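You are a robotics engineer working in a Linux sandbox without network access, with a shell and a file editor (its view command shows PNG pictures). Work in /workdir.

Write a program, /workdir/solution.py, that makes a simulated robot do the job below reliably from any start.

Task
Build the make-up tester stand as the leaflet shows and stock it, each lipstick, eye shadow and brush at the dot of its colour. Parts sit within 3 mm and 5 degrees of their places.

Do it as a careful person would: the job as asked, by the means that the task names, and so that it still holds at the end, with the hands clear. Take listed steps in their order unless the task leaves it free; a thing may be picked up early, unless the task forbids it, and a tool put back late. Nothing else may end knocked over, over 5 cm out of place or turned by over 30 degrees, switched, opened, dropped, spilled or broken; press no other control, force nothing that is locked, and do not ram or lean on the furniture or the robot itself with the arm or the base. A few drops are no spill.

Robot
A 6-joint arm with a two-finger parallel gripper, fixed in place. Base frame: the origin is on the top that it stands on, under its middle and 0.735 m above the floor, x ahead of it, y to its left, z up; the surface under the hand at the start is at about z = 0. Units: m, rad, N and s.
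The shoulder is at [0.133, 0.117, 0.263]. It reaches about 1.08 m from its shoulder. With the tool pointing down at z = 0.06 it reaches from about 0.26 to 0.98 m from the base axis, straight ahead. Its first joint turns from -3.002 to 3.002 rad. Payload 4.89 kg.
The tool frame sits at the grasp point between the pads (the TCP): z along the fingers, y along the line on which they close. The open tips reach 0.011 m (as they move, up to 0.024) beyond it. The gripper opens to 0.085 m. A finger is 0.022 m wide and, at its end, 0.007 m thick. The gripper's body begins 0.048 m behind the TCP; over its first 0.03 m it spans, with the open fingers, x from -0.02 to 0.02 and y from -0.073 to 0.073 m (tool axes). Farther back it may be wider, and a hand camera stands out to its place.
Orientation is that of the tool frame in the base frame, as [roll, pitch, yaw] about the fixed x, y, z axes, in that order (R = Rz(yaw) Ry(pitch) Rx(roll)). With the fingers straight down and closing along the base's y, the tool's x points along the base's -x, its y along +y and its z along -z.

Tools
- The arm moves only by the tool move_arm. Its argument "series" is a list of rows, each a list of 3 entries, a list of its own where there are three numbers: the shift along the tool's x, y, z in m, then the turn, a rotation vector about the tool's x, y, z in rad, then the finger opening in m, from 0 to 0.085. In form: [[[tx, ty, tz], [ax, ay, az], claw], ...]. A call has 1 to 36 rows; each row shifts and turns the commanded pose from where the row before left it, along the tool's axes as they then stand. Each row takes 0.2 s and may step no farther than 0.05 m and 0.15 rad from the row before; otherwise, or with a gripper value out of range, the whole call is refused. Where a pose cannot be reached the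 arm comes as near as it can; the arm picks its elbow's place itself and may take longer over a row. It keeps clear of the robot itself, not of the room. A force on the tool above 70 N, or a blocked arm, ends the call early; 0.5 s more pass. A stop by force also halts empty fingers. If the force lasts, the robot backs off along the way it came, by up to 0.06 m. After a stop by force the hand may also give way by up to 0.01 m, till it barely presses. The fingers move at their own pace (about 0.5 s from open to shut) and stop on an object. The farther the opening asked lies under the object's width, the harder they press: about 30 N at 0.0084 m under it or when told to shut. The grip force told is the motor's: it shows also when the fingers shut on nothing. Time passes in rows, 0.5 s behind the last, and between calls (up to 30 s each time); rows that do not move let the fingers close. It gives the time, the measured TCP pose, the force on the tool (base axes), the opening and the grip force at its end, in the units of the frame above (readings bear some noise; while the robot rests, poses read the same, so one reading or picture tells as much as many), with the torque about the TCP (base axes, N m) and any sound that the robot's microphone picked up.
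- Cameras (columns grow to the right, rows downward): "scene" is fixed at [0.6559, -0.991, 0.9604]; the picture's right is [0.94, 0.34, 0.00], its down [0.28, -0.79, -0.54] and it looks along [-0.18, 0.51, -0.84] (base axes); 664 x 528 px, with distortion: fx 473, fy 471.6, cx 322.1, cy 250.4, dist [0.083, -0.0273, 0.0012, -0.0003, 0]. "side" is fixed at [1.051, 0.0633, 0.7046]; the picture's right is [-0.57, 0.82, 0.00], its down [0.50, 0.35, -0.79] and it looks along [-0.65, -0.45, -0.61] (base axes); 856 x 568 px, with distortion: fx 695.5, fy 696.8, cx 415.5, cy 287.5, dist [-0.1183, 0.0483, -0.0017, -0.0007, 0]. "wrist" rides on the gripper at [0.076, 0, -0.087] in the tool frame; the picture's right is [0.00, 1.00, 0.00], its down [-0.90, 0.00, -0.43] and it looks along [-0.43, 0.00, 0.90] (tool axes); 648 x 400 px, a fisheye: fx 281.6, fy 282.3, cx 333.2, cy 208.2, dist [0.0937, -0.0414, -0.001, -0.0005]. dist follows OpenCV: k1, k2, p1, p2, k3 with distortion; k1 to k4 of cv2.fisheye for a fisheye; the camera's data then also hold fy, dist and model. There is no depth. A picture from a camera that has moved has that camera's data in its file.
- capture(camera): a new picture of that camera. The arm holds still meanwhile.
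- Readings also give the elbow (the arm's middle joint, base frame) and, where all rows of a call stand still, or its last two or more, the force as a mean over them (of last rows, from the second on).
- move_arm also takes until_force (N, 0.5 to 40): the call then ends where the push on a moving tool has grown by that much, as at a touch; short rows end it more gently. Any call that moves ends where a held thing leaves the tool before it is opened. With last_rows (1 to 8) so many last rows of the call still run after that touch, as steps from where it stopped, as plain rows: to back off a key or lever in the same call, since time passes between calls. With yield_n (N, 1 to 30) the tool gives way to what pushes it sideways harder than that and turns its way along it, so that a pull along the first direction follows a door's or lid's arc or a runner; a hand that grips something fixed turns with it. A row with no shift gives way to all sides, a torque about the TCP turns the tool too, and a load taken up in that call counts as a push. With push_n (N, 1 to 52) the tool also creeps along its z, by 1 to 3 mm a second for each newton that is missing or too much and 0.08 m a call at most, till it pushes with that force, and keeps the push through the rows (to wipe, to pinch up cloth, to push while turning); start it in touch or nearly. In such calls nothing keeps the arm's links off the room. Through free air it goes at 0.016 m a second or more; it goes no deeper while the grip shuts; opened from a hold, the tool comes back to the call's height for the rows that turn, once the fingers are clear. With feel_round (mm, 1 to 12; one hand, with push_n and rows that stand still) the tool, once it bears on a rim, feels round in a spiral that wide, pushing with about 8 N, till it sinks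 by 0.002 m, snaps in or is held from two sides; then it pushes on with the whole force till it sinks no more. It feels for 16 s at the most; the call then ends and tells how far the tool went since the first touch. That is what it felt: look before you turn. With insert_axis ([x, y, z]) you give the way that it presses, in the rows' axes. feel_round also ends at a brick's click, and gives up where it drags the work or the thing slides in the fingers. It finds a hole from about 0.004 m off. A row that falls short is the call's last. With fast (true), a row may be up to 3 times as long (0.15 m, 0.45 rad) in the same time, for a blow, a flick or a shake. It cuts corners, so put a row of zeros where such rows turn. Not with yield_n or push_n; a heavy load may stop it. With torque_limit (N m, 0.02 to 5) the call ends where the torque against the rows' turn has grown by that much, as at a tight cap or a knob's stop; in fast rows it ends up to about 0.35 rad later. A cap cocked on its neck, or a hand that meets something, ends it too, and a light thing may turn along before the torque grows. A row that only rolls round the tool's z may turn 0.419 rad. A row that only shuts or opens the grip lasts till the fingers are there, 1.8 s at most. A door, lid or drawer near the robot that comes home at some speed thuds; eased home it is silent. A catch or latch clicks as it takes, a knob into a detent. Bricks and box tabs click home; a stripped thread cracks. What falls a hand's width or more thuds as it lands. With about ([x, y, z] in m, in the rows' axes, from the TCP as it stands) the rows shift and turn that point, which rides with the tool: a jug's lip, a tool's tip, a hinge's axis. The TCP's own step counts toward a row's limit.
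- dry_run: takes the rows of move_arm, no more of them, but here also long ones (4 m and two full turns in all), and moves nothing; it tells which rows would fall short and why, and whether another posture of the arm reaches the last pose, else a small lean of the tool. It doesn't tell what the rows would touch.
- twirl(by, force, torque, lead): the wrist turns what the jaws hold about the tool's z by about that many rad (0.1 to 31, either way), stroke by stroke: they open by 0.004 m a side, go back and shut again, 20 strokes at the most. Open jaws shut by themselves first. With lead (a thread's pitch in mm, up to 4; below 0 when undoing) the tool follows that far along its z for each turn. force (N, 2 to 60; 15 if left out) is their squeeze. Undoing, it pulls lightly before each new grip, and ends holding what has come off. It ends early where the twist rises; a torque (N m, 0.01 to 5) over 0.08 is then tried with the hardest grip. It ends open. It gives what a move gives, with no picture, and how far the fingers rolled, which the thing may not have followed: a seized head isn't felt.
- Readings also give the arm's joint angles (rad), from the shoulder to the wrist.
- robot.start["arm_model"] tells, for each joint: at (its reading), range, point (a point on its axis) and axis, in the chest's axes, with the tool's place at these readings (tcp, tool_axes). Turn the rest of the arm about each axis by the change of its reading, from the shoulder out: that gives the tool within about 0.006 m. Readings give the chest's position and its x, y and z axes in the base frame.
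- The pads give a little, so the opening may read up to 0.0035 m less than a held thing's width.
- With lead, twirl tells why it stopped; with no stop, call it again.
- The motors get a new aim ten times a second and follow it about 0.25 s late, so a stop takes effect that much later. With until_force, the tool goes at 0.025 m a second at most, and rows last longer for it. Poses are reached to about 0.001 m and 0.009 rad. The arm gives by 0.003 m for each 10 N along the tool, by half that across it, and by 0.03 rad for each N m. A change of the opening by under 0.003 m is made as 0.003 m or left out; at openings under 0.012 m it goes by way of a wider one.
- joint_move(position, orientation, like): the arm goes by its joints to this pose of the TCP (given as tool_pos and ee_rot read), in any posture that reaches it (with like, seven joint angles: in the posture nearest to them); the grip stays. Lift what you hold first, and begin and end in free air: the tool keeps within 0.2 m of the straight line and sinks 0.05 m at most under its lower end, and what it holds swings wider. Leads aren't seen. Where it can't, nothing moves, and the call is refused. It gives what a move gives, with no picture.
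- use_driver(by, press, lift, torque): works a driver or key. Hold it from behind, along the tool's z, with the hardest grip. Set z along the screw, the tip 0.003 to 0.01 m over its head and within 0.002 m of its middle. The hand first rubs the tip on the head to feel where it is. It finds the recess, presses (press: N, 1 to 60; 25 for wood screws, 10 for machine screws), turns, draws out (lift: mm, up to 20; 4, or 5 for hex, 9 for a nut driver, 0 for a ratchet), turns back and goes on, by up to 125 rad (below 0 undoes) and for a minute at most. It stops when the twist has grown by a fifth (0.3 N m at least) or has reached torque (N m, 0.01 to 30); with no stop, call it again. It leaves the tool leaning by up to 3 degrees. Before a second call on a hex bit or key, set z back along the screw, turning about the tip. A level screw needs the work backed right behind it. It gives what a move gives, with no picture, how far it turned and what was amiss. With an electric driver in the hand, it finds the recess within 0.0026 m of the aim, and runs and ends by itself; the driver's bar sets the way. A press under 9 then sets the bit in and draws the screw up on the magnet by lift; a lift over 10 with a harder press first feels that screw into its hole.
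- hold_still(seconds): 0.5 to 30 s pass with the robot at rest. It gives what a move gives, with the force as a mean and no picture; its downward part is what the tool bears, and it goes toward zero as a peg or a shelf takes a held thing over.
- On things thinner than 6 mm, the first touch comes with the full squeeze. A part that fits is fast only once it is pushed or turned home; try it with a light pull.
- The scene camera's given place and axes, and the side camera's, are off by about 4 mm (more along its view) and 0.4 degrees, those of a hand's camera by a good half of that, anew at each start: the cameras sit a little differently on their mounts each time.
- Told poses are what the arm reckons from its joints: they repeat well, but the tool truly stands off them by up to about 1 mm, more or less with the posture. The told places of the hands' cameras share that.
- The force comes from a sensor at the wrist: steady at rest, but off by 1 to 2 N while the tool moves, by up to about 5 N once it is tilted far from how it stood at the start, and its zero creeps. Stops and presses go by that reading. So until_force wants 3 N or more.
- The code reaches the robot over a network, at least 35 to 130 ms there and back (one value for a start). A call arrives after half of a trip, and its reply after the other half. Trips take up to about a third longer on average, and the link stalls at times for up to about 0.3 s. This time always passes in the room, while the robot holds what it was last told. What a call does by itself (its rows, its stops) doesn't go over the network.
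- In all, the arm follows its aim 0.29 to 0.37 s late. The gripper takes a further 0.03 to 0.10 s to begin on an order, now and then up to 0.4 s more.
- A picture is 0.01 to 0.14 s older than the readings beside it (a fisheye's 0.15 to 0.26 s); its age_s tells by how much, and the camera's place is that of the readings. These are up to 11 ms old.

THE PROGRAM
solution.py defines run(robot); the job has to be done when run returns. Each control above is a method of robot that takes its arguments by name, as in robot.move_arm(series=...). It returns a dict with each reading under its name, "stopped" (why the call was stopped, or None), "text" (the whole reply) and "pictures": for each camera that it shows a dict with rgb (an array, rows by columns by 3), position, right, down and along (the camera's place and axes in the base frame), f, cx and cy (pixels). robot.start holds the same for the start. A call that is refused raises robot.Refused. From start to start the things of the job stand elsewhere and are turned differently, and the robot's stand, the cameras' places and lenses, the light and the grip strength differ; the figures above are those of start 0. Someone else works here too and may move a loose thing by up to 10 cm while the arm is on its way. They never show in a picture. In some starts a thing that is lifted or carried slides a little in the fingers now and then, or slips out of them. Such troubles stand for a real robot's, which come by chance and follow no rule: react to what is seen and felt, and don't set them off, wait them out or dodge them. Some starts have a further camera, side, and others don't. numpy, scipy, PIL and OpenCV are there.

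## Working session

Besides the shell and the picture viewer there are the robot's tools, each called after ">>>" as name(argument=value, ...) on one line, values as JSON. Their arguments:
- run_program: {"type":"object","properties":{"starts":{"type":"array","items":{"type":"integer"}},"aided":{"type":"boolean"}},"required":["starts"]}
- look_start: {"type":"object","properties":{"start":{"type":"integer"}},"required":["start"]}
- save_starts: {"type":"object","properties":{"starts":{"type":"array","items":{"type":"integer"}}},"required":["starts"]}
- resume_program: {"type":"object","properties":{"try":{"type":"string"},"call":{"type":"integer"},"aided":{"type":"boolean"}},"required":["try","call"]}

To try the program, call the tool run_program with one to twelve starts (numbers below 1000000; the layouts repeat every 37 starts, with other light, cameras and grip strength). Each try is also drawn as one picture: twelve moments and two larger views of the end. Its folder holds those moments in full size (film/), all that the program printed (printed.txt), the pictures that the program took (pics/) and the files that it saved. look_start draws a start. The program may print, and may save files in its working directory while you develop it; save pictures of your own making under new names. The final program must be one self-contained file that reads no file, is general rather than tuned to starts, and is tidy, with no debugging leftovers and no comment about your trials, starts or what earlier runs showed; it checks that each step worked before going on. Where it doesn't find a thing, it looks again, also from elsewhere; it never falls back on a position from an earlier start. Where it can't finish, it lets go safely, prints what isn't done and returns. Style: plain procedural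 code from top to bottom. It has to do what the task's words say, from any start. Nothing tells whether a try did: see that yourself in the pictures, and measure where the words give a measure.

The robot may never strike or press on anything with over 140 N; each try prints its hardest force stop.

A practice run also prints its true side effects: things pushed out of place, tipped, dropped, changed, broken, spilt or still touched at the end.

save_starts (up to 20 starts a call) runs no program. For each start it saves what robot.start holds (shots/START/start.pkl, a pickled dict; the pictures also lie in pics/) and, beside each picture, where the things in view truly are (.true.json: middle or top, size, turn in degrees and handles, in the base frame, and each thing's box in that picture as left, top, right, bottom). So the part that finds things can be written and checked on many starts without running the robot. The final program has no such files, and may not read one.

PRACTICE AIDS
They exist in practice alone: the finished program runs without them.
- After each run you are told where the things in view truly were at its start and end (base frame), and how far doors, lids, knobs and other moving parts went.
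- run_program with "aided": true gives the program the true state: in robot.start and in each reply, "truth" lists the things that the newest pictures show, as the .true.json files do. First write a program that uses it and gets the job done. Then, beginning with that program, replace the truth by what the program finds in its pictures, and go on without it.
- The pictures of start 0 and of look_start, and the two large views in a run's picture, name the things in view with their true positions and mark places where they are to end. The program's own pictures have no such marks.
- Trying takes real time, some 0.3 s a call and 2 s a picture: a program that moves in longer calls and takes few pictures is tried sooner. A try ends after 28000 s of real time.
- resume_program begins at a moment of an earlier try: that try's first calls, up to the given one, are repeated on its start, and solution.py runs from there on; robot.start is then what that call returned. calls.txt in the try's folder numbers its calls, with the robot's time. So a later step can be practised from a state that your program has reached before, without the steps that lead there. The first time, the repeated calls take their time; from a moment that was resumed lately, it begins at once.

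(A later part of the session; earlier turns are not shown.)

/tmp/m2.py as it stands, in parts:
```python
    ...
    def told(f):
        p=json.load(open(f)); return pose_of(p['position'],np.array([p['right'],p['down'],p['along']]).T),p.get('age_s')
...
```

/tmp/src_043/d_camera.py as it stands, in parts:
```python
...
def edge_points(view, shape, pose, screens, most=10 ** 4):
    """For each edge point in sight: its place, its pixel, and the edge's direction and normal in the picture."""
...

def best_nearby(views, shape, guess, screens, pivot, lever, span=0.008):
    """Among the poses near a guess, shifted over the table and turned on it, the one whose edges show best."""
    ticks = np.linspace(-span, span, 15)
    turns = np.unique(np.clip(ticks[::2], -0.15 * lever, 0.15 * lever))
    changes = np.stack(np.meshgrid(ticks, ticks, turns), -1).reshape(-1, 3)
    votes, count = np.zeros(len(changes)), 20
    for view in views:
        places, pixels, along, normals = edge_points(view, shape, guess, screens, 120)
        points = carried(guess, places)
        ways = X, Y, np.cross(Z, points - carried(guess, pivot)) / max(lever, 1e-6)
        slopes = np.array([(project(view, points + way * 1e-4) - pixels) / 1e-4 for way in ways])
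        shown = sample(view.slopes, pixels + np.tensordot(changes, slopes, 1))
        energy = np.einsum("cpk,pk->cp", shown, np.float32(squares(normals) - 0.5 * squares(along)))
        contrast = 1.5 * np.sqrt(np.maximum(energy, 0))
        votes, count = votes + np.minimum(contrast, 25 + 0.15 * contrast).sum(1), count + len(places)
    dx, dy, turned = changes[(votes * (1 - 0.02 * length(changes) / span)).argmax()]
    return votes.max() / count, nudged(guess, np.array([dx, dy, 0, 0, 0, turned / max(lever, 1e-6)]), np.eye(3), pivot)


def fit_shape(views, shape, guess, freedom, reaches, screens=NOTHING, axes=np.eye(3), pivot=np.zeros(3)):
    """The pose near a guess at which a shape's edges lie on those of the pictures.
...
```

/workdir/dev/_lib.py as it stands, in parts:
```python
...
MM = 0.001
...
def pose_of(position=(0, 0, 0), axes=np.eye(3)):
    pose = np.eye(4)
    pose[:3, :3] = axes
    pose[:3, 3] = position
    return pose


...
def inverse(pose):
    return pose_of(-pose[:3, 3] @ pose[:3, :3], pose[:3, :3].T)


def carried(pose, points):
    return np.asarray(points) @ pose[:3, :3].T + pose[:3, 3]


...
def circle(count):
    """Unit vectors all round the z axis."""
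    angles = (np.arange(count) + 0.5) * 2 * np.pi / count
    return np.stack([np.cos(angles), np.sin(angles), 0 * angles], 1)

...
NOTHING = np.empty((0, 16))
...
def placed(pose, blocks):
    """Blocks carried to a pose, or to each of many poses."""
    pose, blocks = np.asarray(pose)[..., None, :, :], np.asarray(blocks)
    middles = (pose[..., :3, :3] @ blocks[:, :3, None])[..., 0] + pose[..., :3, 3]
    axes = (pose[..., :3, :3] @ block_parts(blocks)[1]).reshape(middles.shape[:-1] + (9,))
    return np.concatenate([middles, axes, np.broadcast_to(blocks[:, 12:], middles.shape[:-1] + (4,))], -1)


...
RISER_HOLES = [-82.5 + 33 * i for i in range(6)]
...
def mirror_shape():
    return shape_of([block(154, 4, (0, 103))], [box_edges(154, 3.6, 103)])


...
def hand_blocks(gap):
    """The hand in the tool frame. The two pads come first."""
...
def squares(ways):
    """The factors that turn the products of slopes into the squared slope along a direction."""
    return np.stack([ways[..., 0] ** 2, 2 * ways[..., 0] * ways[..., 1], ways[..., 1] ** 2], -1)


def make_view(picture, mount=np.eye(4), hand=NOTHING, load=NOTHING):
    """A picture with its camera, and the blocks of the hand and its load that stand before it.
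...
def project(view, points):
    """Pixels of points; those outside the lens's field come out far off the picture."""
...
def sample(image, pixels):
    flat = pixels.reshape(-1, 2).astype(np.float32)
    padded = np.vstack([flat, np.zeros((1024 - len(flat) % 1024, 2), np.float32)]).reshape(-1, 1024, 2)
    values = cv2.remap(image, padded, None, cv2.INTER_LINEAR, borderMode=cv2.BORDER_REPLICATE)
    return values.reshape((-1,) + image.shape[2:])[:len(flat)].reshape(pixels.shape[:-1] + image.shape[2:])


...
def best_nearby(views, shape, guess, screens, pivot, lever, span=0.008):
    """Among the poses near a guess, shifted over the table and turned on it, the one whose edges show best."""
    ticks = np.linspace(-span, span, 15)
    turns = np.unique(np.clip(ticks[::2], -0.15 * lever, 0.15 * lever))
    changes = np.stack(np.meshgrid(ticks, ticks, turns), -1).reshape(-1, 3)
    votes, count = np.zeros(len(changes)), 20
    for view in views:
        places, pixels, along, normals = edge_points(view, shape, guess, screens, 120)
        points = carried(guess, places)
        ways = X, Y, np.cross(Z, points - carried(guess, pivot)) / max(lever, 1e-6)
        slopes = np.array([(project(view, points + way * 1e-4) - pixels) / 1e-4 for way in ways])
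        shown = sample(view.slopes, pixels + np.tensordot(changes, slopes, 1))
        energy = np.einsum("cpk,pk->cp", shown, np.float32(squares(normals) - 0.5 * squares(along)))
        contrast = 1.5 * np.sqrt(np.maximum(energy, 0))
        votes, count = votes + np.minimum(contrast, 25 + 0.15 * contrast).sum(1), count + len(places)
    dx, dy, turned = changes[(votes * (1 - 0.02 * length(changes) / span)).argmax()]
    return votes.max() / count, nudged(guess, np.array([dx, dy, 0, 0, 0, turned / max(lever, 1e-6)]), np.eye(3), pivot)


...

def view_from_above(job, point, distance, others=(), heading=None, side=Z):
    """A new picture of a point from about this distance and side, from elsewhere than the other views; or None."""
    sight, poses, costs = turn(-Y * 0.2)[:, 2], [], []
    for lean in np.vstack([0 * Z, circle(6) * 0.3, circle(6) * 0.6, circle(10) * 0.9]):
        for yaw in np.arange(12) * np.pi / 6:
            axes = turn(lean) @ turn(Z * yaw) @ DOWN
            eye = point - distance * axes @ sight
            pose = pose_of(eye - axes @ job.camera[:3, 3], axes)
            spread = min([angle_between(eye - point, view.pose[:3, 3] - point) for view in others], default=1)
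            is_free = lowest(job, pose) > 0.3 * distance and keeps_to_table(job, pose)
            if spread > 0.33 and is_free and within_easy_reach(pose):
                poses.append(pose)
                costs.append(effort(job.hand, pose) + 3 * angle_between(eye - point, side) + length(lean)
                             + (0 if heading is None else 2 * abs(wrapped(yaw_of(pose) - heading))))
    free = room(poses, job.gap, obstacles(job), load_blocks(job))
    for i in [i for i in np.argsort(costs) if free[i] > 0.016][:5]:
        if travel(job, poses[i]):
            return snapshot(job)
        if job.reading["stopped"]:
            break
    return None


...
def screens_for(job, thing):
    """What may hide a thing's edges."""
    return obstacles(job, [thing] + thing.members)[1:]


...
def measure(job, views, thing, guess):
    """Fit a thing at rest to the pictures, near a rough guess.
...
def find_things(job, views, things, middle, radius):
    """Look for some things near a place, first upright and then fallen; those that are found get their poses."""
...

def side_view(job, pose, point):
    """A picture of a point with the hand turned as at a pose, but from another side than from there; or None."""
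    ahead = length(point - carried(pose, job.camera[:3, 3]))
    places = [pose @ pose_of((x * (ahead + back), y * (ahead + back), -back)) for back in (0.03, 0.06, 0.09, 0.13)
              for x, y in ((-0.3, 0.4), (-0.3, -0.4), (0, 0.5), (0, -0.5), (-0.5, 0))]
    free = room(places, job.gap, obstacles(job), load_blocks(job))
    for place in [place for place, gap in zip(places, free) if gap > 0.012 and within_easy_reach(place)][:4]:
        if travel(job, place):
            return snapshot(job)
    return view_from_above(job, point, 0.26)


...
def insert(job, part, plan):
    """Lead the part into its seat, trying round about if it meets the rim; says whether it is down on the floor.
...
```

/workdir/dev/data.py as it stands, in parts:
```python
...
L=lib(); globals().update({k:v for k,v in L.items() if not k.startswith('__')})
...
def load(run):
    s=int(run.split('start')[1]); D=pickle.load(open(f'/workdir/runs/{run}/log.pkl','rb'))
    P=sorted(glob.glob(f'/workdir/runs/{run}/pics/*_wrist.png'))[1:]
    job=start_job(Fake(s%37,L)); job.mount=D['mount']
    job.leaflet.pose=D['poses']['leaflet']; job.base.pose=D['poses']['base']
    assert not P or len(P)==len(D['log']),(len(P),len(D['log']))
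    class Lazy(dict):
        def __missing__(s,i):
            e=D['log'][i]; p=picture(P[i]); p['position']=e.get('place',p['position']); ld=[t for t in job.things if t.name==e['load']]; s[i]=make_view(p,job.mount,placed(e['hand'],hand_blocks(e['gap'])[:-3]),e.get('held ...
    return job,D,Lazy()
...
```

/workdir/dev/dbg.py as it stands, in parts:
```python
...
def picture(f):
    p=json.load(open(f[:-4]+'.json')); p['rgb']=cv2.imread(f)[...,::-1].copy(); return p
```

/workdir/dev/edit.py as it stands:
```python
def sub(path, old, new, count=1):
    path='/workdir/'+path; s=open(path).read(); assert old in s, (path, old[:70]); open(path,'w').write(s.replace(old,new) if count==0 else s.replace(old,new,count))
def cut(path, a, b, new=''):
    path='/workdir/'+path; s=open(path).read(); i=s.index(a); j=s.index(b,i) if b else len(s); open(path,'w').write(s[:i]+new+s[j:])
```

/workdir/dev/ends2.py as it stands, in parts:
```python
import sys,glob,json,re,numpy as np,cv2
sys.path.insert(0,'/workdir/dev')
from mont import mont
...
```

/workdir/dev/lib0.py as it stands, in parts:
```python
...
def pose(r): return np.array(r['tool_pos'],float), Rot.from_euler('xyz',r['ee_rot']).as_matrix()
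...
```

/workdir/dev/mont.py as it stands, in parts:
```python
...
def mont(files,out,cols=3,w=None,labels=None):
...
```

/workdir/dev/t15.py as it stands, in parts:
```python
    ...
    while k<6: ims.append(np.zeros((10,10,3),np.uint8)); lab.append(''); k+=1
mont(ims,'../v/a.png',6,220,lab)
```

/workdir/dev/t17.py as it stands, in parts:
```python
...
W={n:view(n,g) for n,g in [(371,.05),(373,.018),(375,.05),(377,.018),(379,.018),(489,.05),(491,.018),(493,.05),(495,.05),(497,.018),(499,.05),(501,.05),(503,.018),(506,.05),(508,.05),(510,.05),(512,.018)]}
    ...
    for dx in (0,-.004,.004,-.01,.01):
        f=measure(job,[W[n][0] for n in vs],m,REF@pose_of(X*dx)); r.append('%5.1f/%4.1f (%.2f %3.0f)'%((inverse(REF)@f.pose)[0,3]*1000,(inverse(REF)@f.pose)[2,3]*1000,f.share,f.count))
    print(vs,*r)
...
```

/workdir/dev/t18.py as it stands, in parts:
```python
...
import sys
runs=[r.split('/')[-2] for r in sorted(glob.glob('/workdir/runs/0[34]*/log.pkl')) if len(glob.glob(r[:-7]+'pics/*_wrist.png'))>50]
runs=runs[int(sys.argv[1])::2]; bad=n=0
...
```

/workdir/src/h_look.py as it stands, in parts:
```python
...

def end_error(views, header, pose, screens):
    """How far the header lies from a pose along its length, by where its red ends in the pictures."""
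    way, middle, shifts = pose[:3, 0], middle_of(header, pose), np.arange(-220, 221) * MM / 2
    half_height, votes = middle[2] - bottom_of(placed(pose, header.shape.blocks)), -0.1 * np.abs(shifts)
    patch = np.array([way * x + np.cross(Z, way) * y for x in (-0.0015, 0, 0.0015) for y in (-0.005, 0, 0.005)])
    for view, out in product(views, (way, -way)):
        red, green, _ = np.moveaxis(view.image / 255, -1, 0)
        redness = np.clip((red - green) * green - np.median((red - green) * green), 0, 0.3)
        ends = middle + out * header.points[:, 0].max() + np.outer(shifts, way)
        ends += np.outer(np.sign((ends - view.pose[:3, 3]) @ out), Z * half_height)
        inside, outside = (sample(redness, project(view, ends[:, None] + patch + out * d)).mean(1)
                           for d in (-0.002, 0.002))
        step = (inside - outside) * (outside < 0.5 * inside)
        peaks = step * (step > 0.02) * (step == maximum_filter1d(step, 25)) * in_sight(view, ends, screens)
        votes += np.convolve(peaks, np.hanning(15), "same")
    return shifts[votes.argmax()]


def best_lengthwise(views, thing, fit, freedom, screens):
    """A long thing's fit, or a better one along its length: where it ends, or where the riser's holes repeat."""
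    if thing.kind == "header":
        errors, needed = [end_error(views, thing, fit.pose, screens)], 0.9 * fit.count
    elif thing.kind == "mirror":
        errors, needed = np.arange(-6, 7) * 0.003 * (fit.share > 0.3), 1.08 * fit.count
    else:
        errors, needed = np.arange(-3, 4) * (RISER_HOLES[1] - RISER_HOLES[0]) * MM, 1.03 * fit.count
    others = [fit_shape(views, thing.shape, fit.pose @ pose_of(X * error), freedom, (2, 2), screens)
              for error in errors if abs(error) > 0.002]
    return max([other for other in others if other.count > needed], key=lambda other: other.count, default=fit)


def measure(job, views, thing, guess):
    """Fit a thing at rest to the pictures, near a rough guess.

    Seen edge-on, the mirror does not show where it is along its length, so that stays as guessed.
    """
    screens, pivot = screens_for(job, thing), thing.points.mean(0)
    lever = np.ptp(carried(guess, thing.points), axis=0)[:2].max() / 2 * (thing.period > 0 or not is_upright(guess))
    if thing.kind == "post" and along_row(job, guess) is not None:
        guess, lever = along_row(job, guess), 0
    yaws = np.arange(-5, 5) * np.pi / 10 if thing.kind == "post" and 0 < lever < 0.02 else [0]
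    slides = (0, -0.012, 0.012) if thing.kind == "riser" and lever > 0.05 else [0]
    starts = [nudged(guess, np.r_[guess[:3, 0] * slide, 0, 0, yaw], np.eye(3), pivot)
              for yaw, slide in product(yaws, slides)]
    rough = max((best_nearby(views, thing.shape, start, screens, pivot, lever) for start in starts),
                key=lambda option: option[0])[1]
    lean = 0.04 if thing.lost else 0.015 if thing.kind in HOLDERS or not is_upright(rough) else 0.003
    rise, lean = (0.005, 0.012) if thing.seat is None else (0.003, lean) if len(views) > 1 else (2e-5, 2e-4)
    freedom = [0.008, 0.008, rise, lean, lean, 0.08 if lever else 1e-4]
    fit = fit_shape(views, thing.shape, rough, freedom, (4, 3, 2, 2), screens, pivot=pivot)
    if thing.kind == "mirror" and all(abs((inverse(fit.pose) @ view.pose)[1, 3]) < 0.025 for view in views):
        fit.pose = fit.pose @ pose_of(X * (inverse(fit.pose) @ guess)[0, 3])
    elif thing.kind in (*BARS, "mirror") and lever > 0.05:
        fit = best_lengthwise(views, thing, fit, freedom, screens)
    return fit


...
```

```bash
cd /workdir && sed -n 1,40p src/b_shapes.py; sed -n 1,88p src/d_camera.py; cat > dev/t19.py <<'E'
from data import *
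import sys
runs=[r.split('/')[-2] for r in sorted(glob.glob('/workdir/runs/0[34]*/log.pkl')) if len(glob.glob(r[:-7]+'pics/*_wrist.png'))>50]
ims=[];lab=[]
for run in ['031_start399','039_start125','031_start339','037_start121']:
    job,D,V=load(run)
    m=[p for p in job.parts if p.kind=='mirror'][0]
    i0=[i for i,e in enumerate(D['log']) if e['load']=='mirror'][0]; prev=D['log'][i0-1]
    REF=D['log'][i0]['poses']['mirror']; side=max(i for i in range(i0) if D['log'][i]['tag'].startswith(('side_view','view_from')))
    for i in (side,i0-1):
        im=cv2.resize(cv2.imread(V[i].file),None,fx=2,fy=2,interpolation=cv2.INTER_CUBIC)
        pl,px,_,_=edge_points(V[i],m.shape,REF,NOTHING)
        for p in px: cv2.circle(im,np.int32(p*2+.5),1,(0,0,255),-1)
        c=int(px[:,0].mean()*2); im=cv2.copyMakeBorder(im,0,0,240,240,0); ims.append(im[:,c:c+480]); lab.append(run)
mont(ims,'../v/a.png',4,None,lab)
E
cd dev; python3 t19.py
```

```text
# ------------------------------------------------------------------ shapes
# An edge point is [place, direction, normal of one face, normal of the other face].

def line_edge(a, b, face, other, step=3.0):
    a, b = np.array(a, float), np.array(b, float)
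    count = max(2, int(length(b - a) / step))
    share = (np.arange(count)[:, None] + 0.75) / (count + 0.5)
    return np.hstack([(a + share * (b - a)) * MM, np.tile(np.r_[unit(b - a), face, other], (count, 1))])


def ring_edge(x, y, z, radius, face=Z, outward=False, count=20):
    out = circle(count)
    faces = np.tile(face, (count, 1)) * 1.0
    return np.hstack([(out * radius + (x, y, z)) * MM, np.cross(Z, out), faces, out if outward else faces])


def rim_edge(corners, z, step=3.0, face=Z):
    """The outline of a figure on a level face."""
    pairs = zip(corners, corners[1:] + corners[:1])
    return np.vstack([line_edge((*a, z), (*b, z), face, face, step) for a, b in pairs])


def rectangle(x, y, long, wide):
    return [(x + i * long / 2, y + j * wide / 2) for i, j in ((-1, -1), (1, -1), (1, 1), (-1, 1))]


def box_edges(long, wide, high, step=4.0, least=8):
    half, middle, edges = np.array([long, wide, high]) / 2, Z * high / 2, []
    for along, first, second in ((X, Y, Z), (Y, Z, X), (Z, X, Y)):
        reach = along * (half - 1.0)
        for i in (-1, 1):
            for j in (-1, 1):
                at = middle + (i * first + j * second) * half
                edges.append(line_edge(at - reach, at + reach, i * first, j * second,
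                                       min(step, 2 * length(reach) / least)))
    return np.vstack(edges)


def shape_of(blocks, edges, profile=(), balls=(), opaque=None):

# ------------------------------------------------------------------ pictures

def evened(colours):
    """Colours on a scale on which the grain is about the same in the dark and in the light."""
    return 16 * np.sqrt(colours + 8)


def paled(colours, power):
    """Colours as they show in more light (a power over 1) or in less."""
    return 255 - 255 * (1 - np.asarray(colours, np.float32) / 255) ** power


def toned_down(rgb):
    """A picture as it is; if more than half of it is burnt out, with its colours as strong as in the usual light."""
    image = np.asarray(rgb, np.float32)
    brightest = image.max(2)
    burnt = (brightest > 250).sum() / max(1, (brightest > 100).sum())
    power = 1 / (1 + 2.6 * max(0.0, float(burnt) - 0.5))
    return paled(0.98 * image, power) * (255 / paled(0.98 * 255, power))


def slopes_of(image):
    """For each pixel, the products of the colours' slopes along its row and its column."""
    across, down = (cv2.Sobel(evened(image), -1, i, 1 - i, scale=1 / 8) for i in (1, 0))
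    return np.stack([(across ** 2).sum(2), (across * down).sum(2), (down ** 2).sum(2)], 2)


def squares(ways):
    """The factors that turn the products of slopes into the squared slope along a direction."""
    return np.stack([ways[..., 0] ** 2, 2 * ways[..., 0] * ways[..., 1], ways[..., 1] ** 2], -1)


def make_view(picture, mount=np.eye(4), hand=NOTHING, load=NOTHING):
    """A picture with its camera, and the blocks of the hand and its load that stand before it.

    The mount is the hand camera's measured offset from its told place.
    """
    told = pose_of(picture["position"], np.array([picture["right"], picture["down"], picture["along"]]).T)
    image = cv2.GaussianBlur(toned_down(picture["rgb"]), (0, 0), 0.6)
    view = SimpleNamespace(image=image, tones=tones(image), slopes=slopes_of(image), maps={},
                           told=told, pose=told @ mount, hand=hand, load=load,
                           focal=np.array([picture["f"], picture.get("fy", picture["f"])]),
                           middle=np.array([picture["cx"], picture["cy"]]),
                           dist=np.array(picture.get("dist", np.zeros(5)), float),
                           fisheye=picture.get("model") == "fisheye", clear=np.zeros(image.shape[:2], np.float32))
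    view.clear[2:-2, 2:-2] = 1
    for b in np.vstack([hand, load]):
        pixels = project(view, block_points([b], 0.01))
        pixels = pixels[pixels[:, 0] > -999]
        if len(pixels) > 2:
            cv2.fillConvexPoly(view.clear, cv2.convexHull(np.int32(pixels)), 0)
    return view


def project(view, points):
    """Pixels of points; those outside the lens's field come out far off the picture."""
    x, y, z = np.moveaxis((points - view.pose[:3, 3]) @ view.pose[:3, :3], -1, 0)
    k, radius = view.dist, np.maximum(np.hypot(x, y), 1e-12)
    angle = np.arctan2(radius, z)
    if view.fisheye:
        a = angle ** 2
        scale = angle * (1 + a * (k[0] + a * (k[1] + a * (k[2] + a * k[3])))) / radius
        flat = np.stack([x * scale, y * scale], -1)
    else:
        x, y = x / np.maximum(z, 1e-6), y / np.maximum(z, 1e-6)
        a = np.minimum(x * x + y * y, 4)
        scale = 1 + a * (k[0] + a * (k[1] + a * k[4]))
        flat = np.stack([x * scale + 2 * k[2] * x * y + k[3] * (a + 2 * x * x),
                         y * scale + 2 * k[3] * x * y + k[2] * (a + 2 * y * y)], -1)
    return np.where(angle[..., None] < (1.04 if view.fisheye else 0.8), flat * view.focal + view.middle, -1000.0)


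def sample(image, pixels):
    flat = pixels.reshape(-1, 2).astype(np.float32)
    padded = np.vstack([flat, np.zeros((1024 - len(flat) % 1024, 2), np.float32)]).reshape(-1, 1024, 2)
    values = cv2.remap(image, padded, None, cv2.INTER_LINEAR, borderMode=cv2.BORDER_REPLICATE)
    return values.reshape((-1,) + image.shape[2:])[:len(flat)].reshape(pixels.shape[:-1] + image.shape[2:])


def in_picture(view, pixels, border=3):
    high, wide = view.image.shape[:2]
    return ((pixels > border) & (pixels < (wide - 1 - border, high - 1 - border))).all(-1)


def in_sight(view, points, screens):
    """Which points the view shows, with the hand, its load and some blocks in the way."""
    screens = np.vstack([screens, view.hand, view.load])
```

View /workdir/v/a.png

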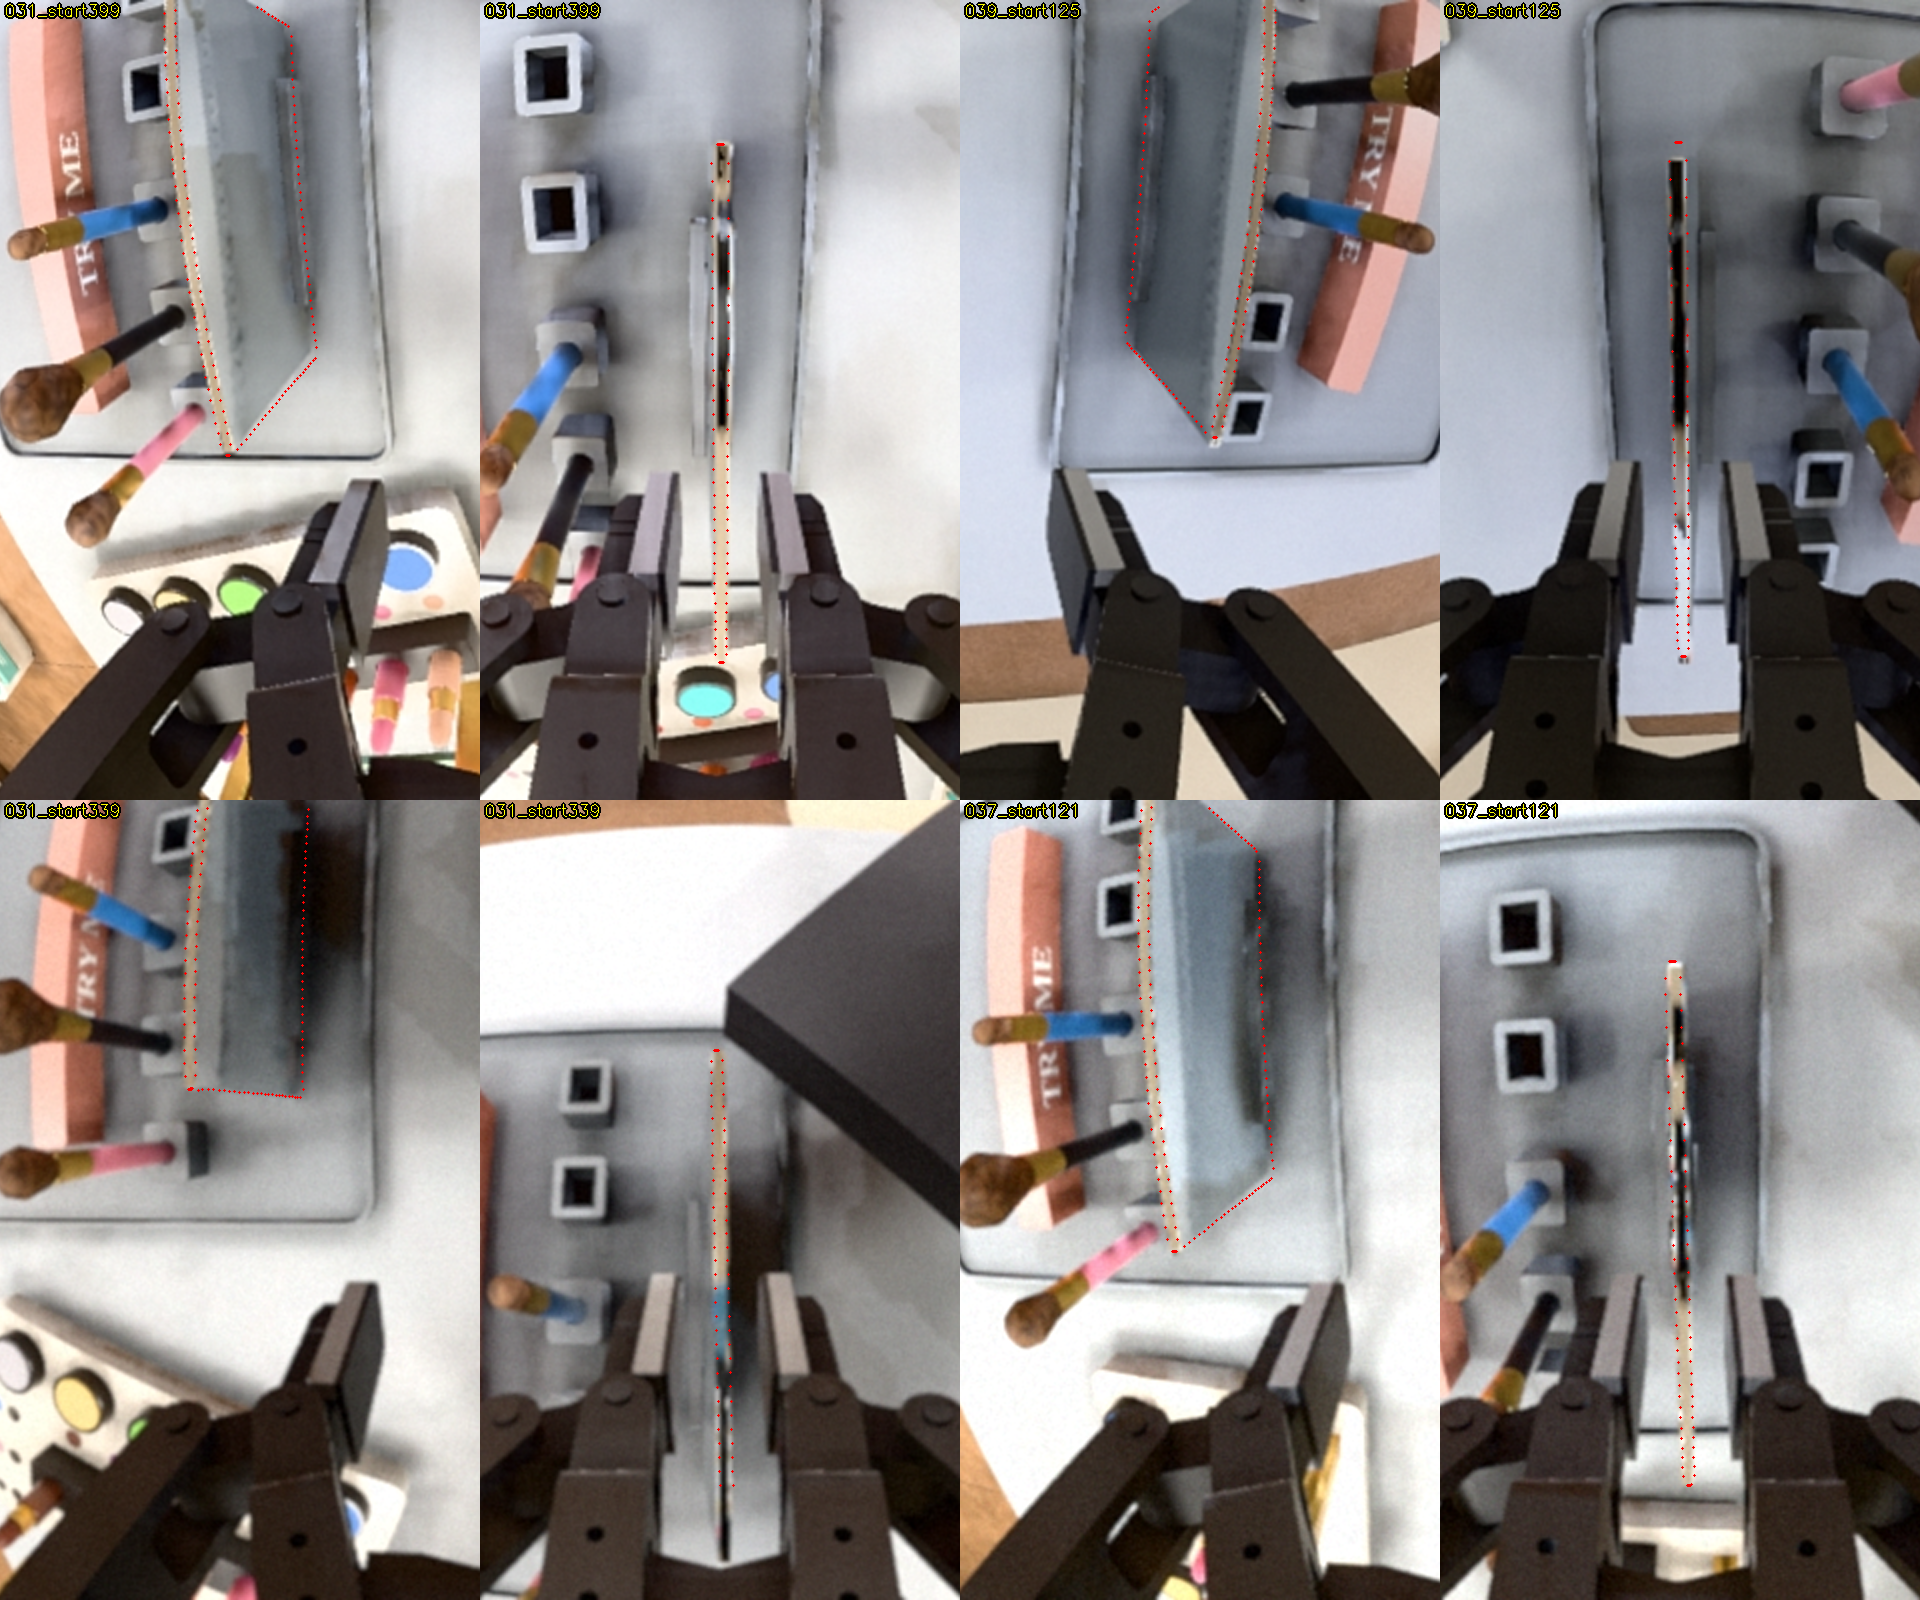

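```bash
cd /workdir && cat > dev/t20.py <<'E'
from data import *
import sys
runs=[r.split('/')[-2] for r in sorted(glob.glob('/workdir/runs/0[34]*/log.pkl')) if len(glob.glob(r[:-7]+'pics/*_wrist.png'))>50]
C=[]
for run in runs:
    try: job,D,V=load(run)
    except AssertionError: continue
    m=[p for p in job.parts if p.kind=='mirror'][0]
    I=[i for i,e in enumerate(D['log']) if e['load']=='mirror']
    if not I: continue
    i0=I[0]; prev=D['log'][i0-1]
    if 'holders' not in prev: continue
    for t in job.things: t.pose=t.last=prev['poses'][t.name]; t.done=t.name in prev['done']
    for p in job.parts: p.holder=prev['holders'][p.name]
    REF=D['log'][i0]['poses']['mirror']; side=max(i for i in range(i0) if D['log'][i]['tag'].startswith(('side_view','view_from')))
    C.append((run,[V[side],V[i0-1]],REF,screens_for(job,m)))
    if run=='044_start139':
        def view(n,gap):
            p=picture(f'/workdir/runs/043_start139/pics/{n}_wrist.png'); v=make_view(p); hand=v.told@inverse(job.camera)
            return make_view(p,job.mount,placed(hand,hand_blocks(gap)[:-3]),NOTHING)
        for a,b in ((371,373),(375,377),(375,379)):
            vs=[view(a,.05),view(b,.018)]; C.append((f'043_{a}_{b}',vs,measure(job,vs,m,REF).pose,screens_for(job,m)))
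pickle.dump(C,open('/tmp/mir.pkl','wb')); print(len(C))
E
cat > dev/t21.py <<'E'
from data import *
from types import SimpleNamespace
C=pickle.load(open('/tmp/mir.pkl','rb')); S=mirror_shape()
shifts=np.arange(-50,51)*MM/2
def votes(views,pose,screens,k,cap,sel):
    ends=SimpleNamespace(**{**vars(S),'edges':S.edges[sel(S.edges)]}); out=np.zeros(len(shifts))
    for view in views:
        places,pixels,along,normals=edge_points(view,ends,pose,screens)
        if not len(places): continue
        pts=carried(pose,places)+shifts[:,None,None]*pose[:3,0]
        px=project(view,pts); sh=sample(view.slopes,px)
        en=np.einsum('cpk,pk->cp',sh,np.float32(squares(normals)-k*squares(along)))
        c=1.5*np.sqrt(np.maximum(en,0))*sample(view.clear,px)
        out+=np.minimum(c,cap+0.1*c).sum(1)
    return out
for name,k,cap,sel in [('all k.5 c25',.5,25,lambda e:abs(e[:,3])<.5),('all k4 c6',4,6,lambda e:abs(e[:,3])<.5),('all k4 c3',4,3,lambda e:abs(e[:,3])<.5),('all k9 c4',9,4,lambda e:abs(e[:,3])<.5),('vert k4 c6',4,6,lambda e:abs(e[:,5])>.5),('vert k9 c3',9,3,lambda e:abs(e[:,5])>.5)]:
    r=[]
    for run,views,REF,scr in C:
        v=votes(views,REF,scr,k,cap,sel); b=shifts[v.argmax()]
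        r.append('%.1f(%.2f)'%(b*1000,v[abs(shifts-b)>.004].max()/v.max()))
    print(name,*r)
print([c[0] for c in C])
E
cd dev; python3 t20.py && python3 t21.py
```

```text
24
all k.5 c25 0.0(0.68) 0.0(0.64) 0.5(0.59) 0.5(0.63) 0.0(0.72) 0.0(0.19) 0.0(0.54) -0.5(0.36) 0.0(0.31) 0.0(0.33) 0.0(0.31) -0.5(0.26) 0.0(0.31) 0.0(0.34) 0.0(0.26) 0.0(0.29) -0.5(0.41) 0.0(0.46) 0.0(0.36) 0.0(0.37) 0.5(0.47) 0.0(0.44) 0.5(0.35) 0.0(0.29)
all k4 c6 -0.5(0.66) 0.0(0.82) 0.5(0.75) -0.5(0.51) -0.5(0.70) 0.0(0.23) 0.5(0.65) 0.0(0.32) 0.0(0.33) 0.0(0.37) 0.0(0.32) 0.0(0.28) 0.0(0.28) 0.0(0.43) 0.0(0.35) 0.0(0.20) -3.5(0.84) 0.0(0.58) 1.0(0.24) 0.0(0.39) 0.5(0.45) 1.5(0.52) 0.0(0.35) 0.0(0.31)
all k4 c3 0.0(0.81) 0.0(0.92) 0.5(0.90) -0.5(0.52) -0.5(0.76) 0.0(0.27) 0.5(0.72) 0.0(0.36) 0.0(0.38) 0.0(0.43) 0.0(0.36) 0.0(0.32) 0.0(0.31) 0.0(0.54) 0.0(0.38) 0.0(0.20) -3.5(0.80) 0.0(0.70) 1.0(0.25) 0.0(0.43) 0.5(0.55) 1.5(0.67) 0.0(0.43) 0.0(0.37)
all k9 c4 0.0(0.76) 10.0(0.88) 0.5(0.93) -0.5(0.42) -0.5(0.92) 0.0(0.27) 0.5(0.66) 0.0(0.26) 0.0(0.30) 0.0(0.39) 0.0(0.22) 0.0(0.31) -0.5(0.36) -0.5(0.60) 0.0(0.35) 0.0(0.21) -3.5(0.77) 0.0(0.72) 1.0(0.24) 0.0(0.47) 0.5(0.53) 1.5(0.64) 0.0(0.41) 0.0(0.37)
vert k4 c6 0.0(0.43) 0.0(0.62) 0.5(0.49) -3.5(0.51) -1.5(0.29) 0.0(0.25) 0.0(0.23) -0.5(0.25) 0.0(0.25) 0.0(0.20) 0.5(0.33) 0.0(0.11) 0.5(0.25) -0.5(0.18) 0.0(0.24) 0.0(0.36) -0.5(0.20) 0.5(0.37) 0.0(0.13) 0.5(0.63) 0.5(0.51) 1.0(0.45) -0.5(0.21) 0.0(0.11)
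vert k9 c3 0.0(0.43) 1.0(0.46) 0.5(0.39) -3.5(0.50) -1.5(0.27) 0.0(0.25) 0.0(0.21) -0.5(0.21) 0.5(0.27) 0.5(0.20) 0.0(0.24) 0.0(0.08) 0.0(0.21) 0.0(0.15) 0.0(0.20) 0.5(0.29) -1.0(0.16) 0.5(0.32) 0.5(0.09) 0.5(0.66) 0.5(0.50) 1.0(0.46) 0.0(0.18) 0.5(0.08)
['031_start339', '031_start343', '031_start353', '031_start399', '037_start121', '037_start369', '037_start528', '037_start530', '037_start544', '037_start554', '037_start560', '037_start569', '037_start572', '037_start573', '037_start585', '037_start586', '039_start125', '039_start131', '039_start132', '044_start139', '043_371_373', '043_375_377', '043_375_379', '044_start148']
```

```bash
cd /workdir/dev && python3 - <<'E'
import sys; sys.path.insert(0,'/workdir/dev')
from edit import *
sub('src/d_camera.py','''def best_nearby(''','''def edge_votes(view, pixels, along, normals):
    """For each row of pixels, how strongly the picture has edges there that run in the given directions."""
    factors = np.float32(squares(normals) - 0.5 * squares(along))
    contrast = 1.5 * np.sqrt(np.maximum(np.einsum("cpk,pk->cp", sample(view.slopes, pixels), factors), 0))
    return np.minimum(contrast, 25 + 0.15 * contrast).sum(1)


def best_nearby(''')
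cut('src/d_camera.py','''        shown = sample(view.slopes, pixels + np.tensordot''','''    dx, dy, turned =''',
'''        votes += edge_votes(view, pixels + np.tensordot(changes, slopes, 1), along, normals)
        count += len(places)
''')
sub('src/h_look.py','def end_error(views, header','def header_error(views, header')
cut('src/h_look.py','def best_lengthwise','def measure(job',
'''def mirror_error(views, mirror, pose, screens):
    """How far the mirror lies from a pose along its length, by where the edges of its ends show in the pictures."""
    edges, shifts = mirror.shape.edges, np.arange(-50, 51) * MM / 2
    ends, votes = SimpleNamespace(**{**vars(mirror.shape), "edges": edges[np.abs(edges[:, 3]) < 0.5]}), 1
    for view in views:
        places, _, along, normals = edge_points(view, ends, pose, screens)
        pixels = project(view, carried(pose, places) + shifts[:, None, None] * pose[:3, 0])
        votes += edge_votes(view, pixels, along, normals)
    return shifts[(votes * (1 - 6 * np.abs(shifts))).argmax()]


def best_lengthwise(views, thing, fit, freedom, screens):
    """A long thing's fit, or a better one along its length: where it ends, or where the riser's holes repeat."""
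    if thing.kind == "riser":
        errors, needed = np.arange(-3, 4) * (RISER_HOLES[1] - RISER_HOLES[0]) * MM, 1.03 * fit.count
    else:
        error_of = header_error if thing.kind == "header" else mirror_error
        errors, needed = [error_of(views, thing, fit.pose, screens)], 0.9 * fit.count
    others = [fit_shape(views, thing.shape, fit.pose @ pose_of(X * error), freedom, (2, 2), screens)
              for error in errors if abs(error) > 0.002]
    return max([other for other in others if other.count > needed], key=lambda other: other.count, default=fit)


''')
E
grep -n "end_error" ../src/*.py *.py | head; (python3 t18.py 0 > /tmp/n0 & python3 t18.py 1 > /tmp/n1; wait); cat /tmp/n0 /tmp/n1; python3 t17.py | sed -n '19,/scan/p'
```

```text
_lib.py:1140:def end_error(views, header, pose, screens):
_lib.py:1161:        errors, needed = [end_error(views, thing, fit.pose, screens)], 0.9 * fit.count
031_start343  -0.1 -0.1  0.2|  -0.1 -0.1  0.2|  -0.1 -0.1  0.2|  -0.1 -0.1  0.3|  -0.0 -0.0  0.3| -28.2-28.2 -0.4|   2.6  2.6 -1.2| 0.6s
037_start121  -2.9 -2.9  1.3|  -3.0 -3.0  1.3|  -3.0 -3.0 -0.1|   0.0  0.0  0.6|  -0.0 -0.0  0.4|  -2.8 -2.8  0.3|  -0.1 -0.1  0.4| 0.5s
037_start528  -0.2 -0.2  0.1|  -0.2 -0.2  0.1|  -0.2 -0.2  0.1|  -0.1 -0.1  0.1|  -0.2 -0.2  0.1|  -6.8 -6.8  0.2|  12.5 12.5  0.1| 0.5s
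037_start544  -0.0 -0.0 -0.0|   0.0  0.0 -0.0|  -0.1 -0.0 -0.0|  -0.0 -0.0 -0.0|  -0.1 -0.0 -0.0|  -0.0  0.0 -0.0|  -0.1 -0.0 -0.0| 0.5s
037_start560   0.0  0.0  0.0|   0.0  0.0  0.0|   0.0  0.0  0.0|   0.0  0.1  0.0|   0.0  0.0  0.0|   0.0  0.0  0.0|   0.1  0.1  0.0| 0.6s
037_start572   0.1  0.1  0.9|   0.1  0.1  0.9|   0.1  0.1  0.9|   0.1  0.1  0.9|   0.1  0.1  0.9|  -9.0 -9.0  0.9|   0.1  0.1  0.9| 0.6s
037_start585   0.1  0.1  0.0|   0.1  0.1  0.0|   0.1  0.1  0.1|   0.1  0.1  0.1|   0.1  0.1  0.1|   0.1  0.1  0.0|   0.1  0.1  0.1| 0.5s
039_start125  -0.0 -0.0  0.0|  -0.0 -0.0  0.0|  -0.2 -0.2  0.0|  -6.2 -6.2 -2.7|   0.0  0.0  0.0|  -6.2 -6.2 -2.7|  -4.7 -4.8  0.0| 0.5s
039_start131   0.1  0.1  0.8|   0.1  0.1  0.8|   0.1  0.1  0.8|   0.1  0.1  0.8|   0.1  0.1  0.8|   0.1  0.1  0.8|   0.1  0.1  0.8| 0.6s
044_start139  -0.0 -0.0  0.1|  -0.0 -0.0  0.1|  -0.0 -0.0  0.1|  -0.0 -0.0  0.1|  -0.0 -0.0  0.1|  -0.0 -0.0  0.1|  -0.0 -0.0  0.1| 0.6s
bad 2 of 70
031_start339   0.0  0.0  0.1|   0.0 -0.0  0.1|  -0.1 -0.1  0.1|  -0.1 -0.1  0.1|  -0.1 -0.1  0.1| -13.5-13.2  0.1|  26.9 26.9 27.4| 0.5s
031_start353   0.1  0.1 -0.1|   0.6  0.6  0.2|   0.6  0.6 -0.1|   0.5  0.5 -0.1|   0.6  0.6 -0.1|   0.6  0.6 -0.1|   0.0  0.0 -0.1| 0.5s
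031_start399  -1.0 -1.0 -1.0|  -1.0 -1.0 -1.0|   0.7  0.7 -0.1|  -1.0 -0.9 -1.0|   0.7  0.7 -0.1|  -0.6 -0.5 -0.4|   3.2  3.2 -1.0| 0.5s
037_start369  -0.0 -0.0  0.0|  -0.0 -0.0  0.0|  -0.0 -0.0  0.0|  -0.0 -0.0  0.0|  -0.0 -0.0  0.0|  -0.0 -0.0  0.0|  -0.0 -0.0  0.0| 0.5s
037_start530  -1.9 -1.9 -0.1|  -0.2 -0.2 -1.1|  -1.7 -1.7 -0.7|  -1.9 -2.0 -1.1|  -1.2 -1.2 -1.1|  -1.2 -1.2 -1.1|  -1.2 -1.2 -1.1| 0.5s
037_start554   0.0  0.0  0.1|   0.0  0.0  0.1|  -0.0  0.0  0.1|   0.0  0.0  0.1|  -0.0  0.0  0.1|   0.0  0.0  0.1|   0.0  0.0  0.1| 0.5s
037_start569   0.0  0.0 -0.0|  -0.0 -0.0 -0.0|   0.0  0.0 -0.0|  -3.4 -3.4  0.2|   0.0  0.0 -0.0|  -0.0 -0.0 -0.0|   0.0  0.0 -0.0| 0.5s
037_start573   0.1  0.1 -0.5|   0.1  0.1 -0.5|   0.1  0.1 -0.5|   0.1  0.1 -0.5|   0.1  0.1 -0.5|   0.1  0.1 -0.5|   0.1  0.1 -0.5| 0.5s
037_start586   0.5  0.5 -0.1|   0.5  0.5 -0.0|   0.6  0.6 -0.1|   0.5  0.5 -0.1|   0.5  0.5 -0.1|   0.5  0.5 -0.1|   0.6  0.6 -0.1| 0.5s
039_start132  -0.0 -0.0 -0.2|  -0.0 -0.0 -0.2|  -0.0 -0.0 -0.2|   0.0  0.0 -0.2|  -0.0 -0.0  0.5|  -0.0 -0.0 -0.2|  -0.0 -0.0 -0.2| 0.6s
044_start148   0.1  0.1 -0.3|   0.1  0.1 -0.3|   0.1  0.1  0.0|  -2.8 -2.8  0.0|   0.1  0.1 -0.3|   0.1  0.1 -0.3|   0.1  0.1 -0.2| 0.6s
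bad 1 of 77
512 hand [-64.8  -6.2 144.9]
[371]  -1.0/-0.0 (0.69  84)  -1.0/-0.0 (0.69  84)  -1.0/ 0.0 (0.71  86)  -1.0/-0.0 (0.69  84)  -1.0/ 0.0 (0.69  84)
[373]   0.0/ 0.0 (0.63  58)  -4.0/ 0.0 (0.60  50)   4.0/-0.0 (0.66  61) -10.0/ 0.0 (0.60  48)  10.0/-0.0 (0.50  46)
[371, 373]  -2.7/-1.4 (0.68 146)  -2.7/-1.4 (0.69 148)  -1.7/-1.4 (0.72 157)  -1.7/-1.3 (0.72 155)  -1.6/-1.4 (0.71 154)
[375]  -1.1/-0.0 (0.66  90)  -0.7/-0.0 (0.57  78)  -0.9/ 0.0 (0.63  86)  -1.2/-0.0 (0.65  89)  -1.1/ 0.0 (0.66  90)
[377]   0.0/ 0.0 (0.67  62)  -4.0/-0.0 (0.67  62)   4.0/-0.0 (0.59  54) -10.0/-0.0 (0.68  63)  10.0/ 0.0 (0.62  57)
[375, 377]  -1.8/-1.1 (0.67 155)  -1.9/-1.1 (0.68 158)  -1.4/-1.2 (0.62 142)  -2.0/-0.6 (0.64 147)  -1.6/-1.5 (0.71 162)
[379]   0.0/ 0.0 (0.72  58)  -4.0/-0.0 (0.72  58)   4.0/ 0.0 (0.71  57) -10.0/-0.0 (0.64  50)  10.0/-0.0 (0.63  58)
[375, 379]  -1.6/-1.9 (0.77 170)  -1.3/-1.1 (0.63 138)  -1.2/-1.1 (0.65 141)  -1.3/-1.1 (0.64 139)  -1.6/-1.8 (0.78 171)
[489]  22.2/-0.1 (0.28  36)  21.7/-0.1 (0.25  33)  22.2/-0.1 (0.26  34) -48.5/ 0.0 (0.53  62)  22.9/-0.0 (0.39  55)
[491]  -0.0/ 0.0 (0.56  78)  -4.0/ 0.0 (0.41  61)   4.0/-0.0 (0.39  52) -10.0/ 0.0 (0.41  61)  10.0/ 0.0 (0.38  51)
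[489, 491]  -9.7/-0.3 (0.42 123)   2.1/-0.1 (0.41 118)  11.6/-0.1 (0.35  99) -19.6/-0.2 (0.39 116)  11.6/-0.1 (0.35  99)
[510, 512]  -2.5/ 0.6 (0.26  81)  -2.5/ 0.3 (0.26  82)   5.2/-0.3 (0.28  84) -10.0/-0.9 (0.40 116)   2.2/-0.2 (0.28  78)
chain
0.009   9.0 (0.63  58)  -1.2 (0.64 140)
0.011  11.0 (0.63  58)  -1.0 (0.69 149)
0.013  13.0 (0.63  58)  -1.0 (0.69 149)
0.015  15.0 (0.63  58)  -0.5 (0.68 147)
scan
```

```bash
cd /workdir/dev && sed -n '1,/^W=/p' t17.py > t22.py && cat >> t22.py <<'E'
for n in (479,483,485,487): W[n]=view(n,.05)
m.pose=None; m.lost=False; L['note']=nt
S=[W[n][0] for n in (483,485,487)]
find_things(job,S,[m],REF[:3,3],.24); L['note']=lambda *a:None
P=m.pose; print('survey',(inverse(REF)@P)[:3,3]*1000,P[:3,2])
ims=[]
for a,b in ((489,491),(493,497),(501,503),(510,512)):
    f=measure(job,[W[a][0]],m,P); g=measure(job,[W[b][0]],m,f.pose); h=measure(job,[W[a][0],W[b][0]],m,g.pose)
    print(a,b,*['%5.1f/%4.1f (%.2f %3.0f)'%((inverse(REF)@k.pose)[0,3]*1000,(inverse(REF)@k.pose)[2,3]*1000,k.share,k.count) for k in (f,g,h)])
for n in (483,485,510,512):
    im=cv2.resize(cv2.imread(f'/workdir/runs/043_start139/pics/{n}_wrist.png'),None,fx=1.5,fy=1.5,interpolation=cv2.INTER_CUBIC)
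    for Q,c in ((P,(0,0,255)),(h.pose,(0,255,0))):
        for p in edge_points(W[n][0],m.shape,Q,NOTHING)[1]: cv2.circle(im,np.int32(p*1.5+.25),1,c,-1)
    ims.append(im)
mont(ims,'../v/a.png',2)
E
python3 t22.py | cut -c1-150 | grep -v "sight.* 0\.[0-3][0-9]* 0\.[0-9]*$"
```

```text
[ 0.22867239 -0.18779018  0.00319041]
sight mirror [ 0.186 -0.225  0.056] 1.0 0.95 0.3 0.48 0.418
sight mirror [ 0.186 -0.225  0.056] 1.0 0.894 0.3 0.486 0.425
sight mirror [ 0.186 -0.225  0.057] 1.0 0.888 0.3 0.506 0.441
sight mirror [ 0.186 -0.225  0.056] 1.0 0.812 0.3 0.474 0.413
sight mirror [ 0.186 -0.225  0.057] 1.0 0.812 0.3 0.514 0.448
sight mirror [ 0.186 -0.225  0.056] 1.0 0.754 0.3 0.473 0.412
sight mirror [ 0.186 -0.225  0.058] 1.0 0.749 0.3 0.476 0.418
survey [-56.98549747  -2.72382248   2.62051689] [0.00330507 0.0040872  0.99998619]
489 491 -57.7/ 2.6 (0.69  72) -57.7/ 2.7 (0.47  70) -44.2/-0.2 (0.53 142)
493 497 -57.9/ 2.6 (0.73  71) -57.9/ 2.7 (0.47  71) -41.5/-0.8 (0.54 141)
501 503 -58.2/ 2.6 (0.69  72) -58.2/ 2.7 (0.49  74) -42.0/ 0.2 (0.53 143)
510 512 -58.3/ 2.6 (0.65  69) -58.3/ 2.7 (0.39  59) -32.8/-0.5 (0.45 125)
```

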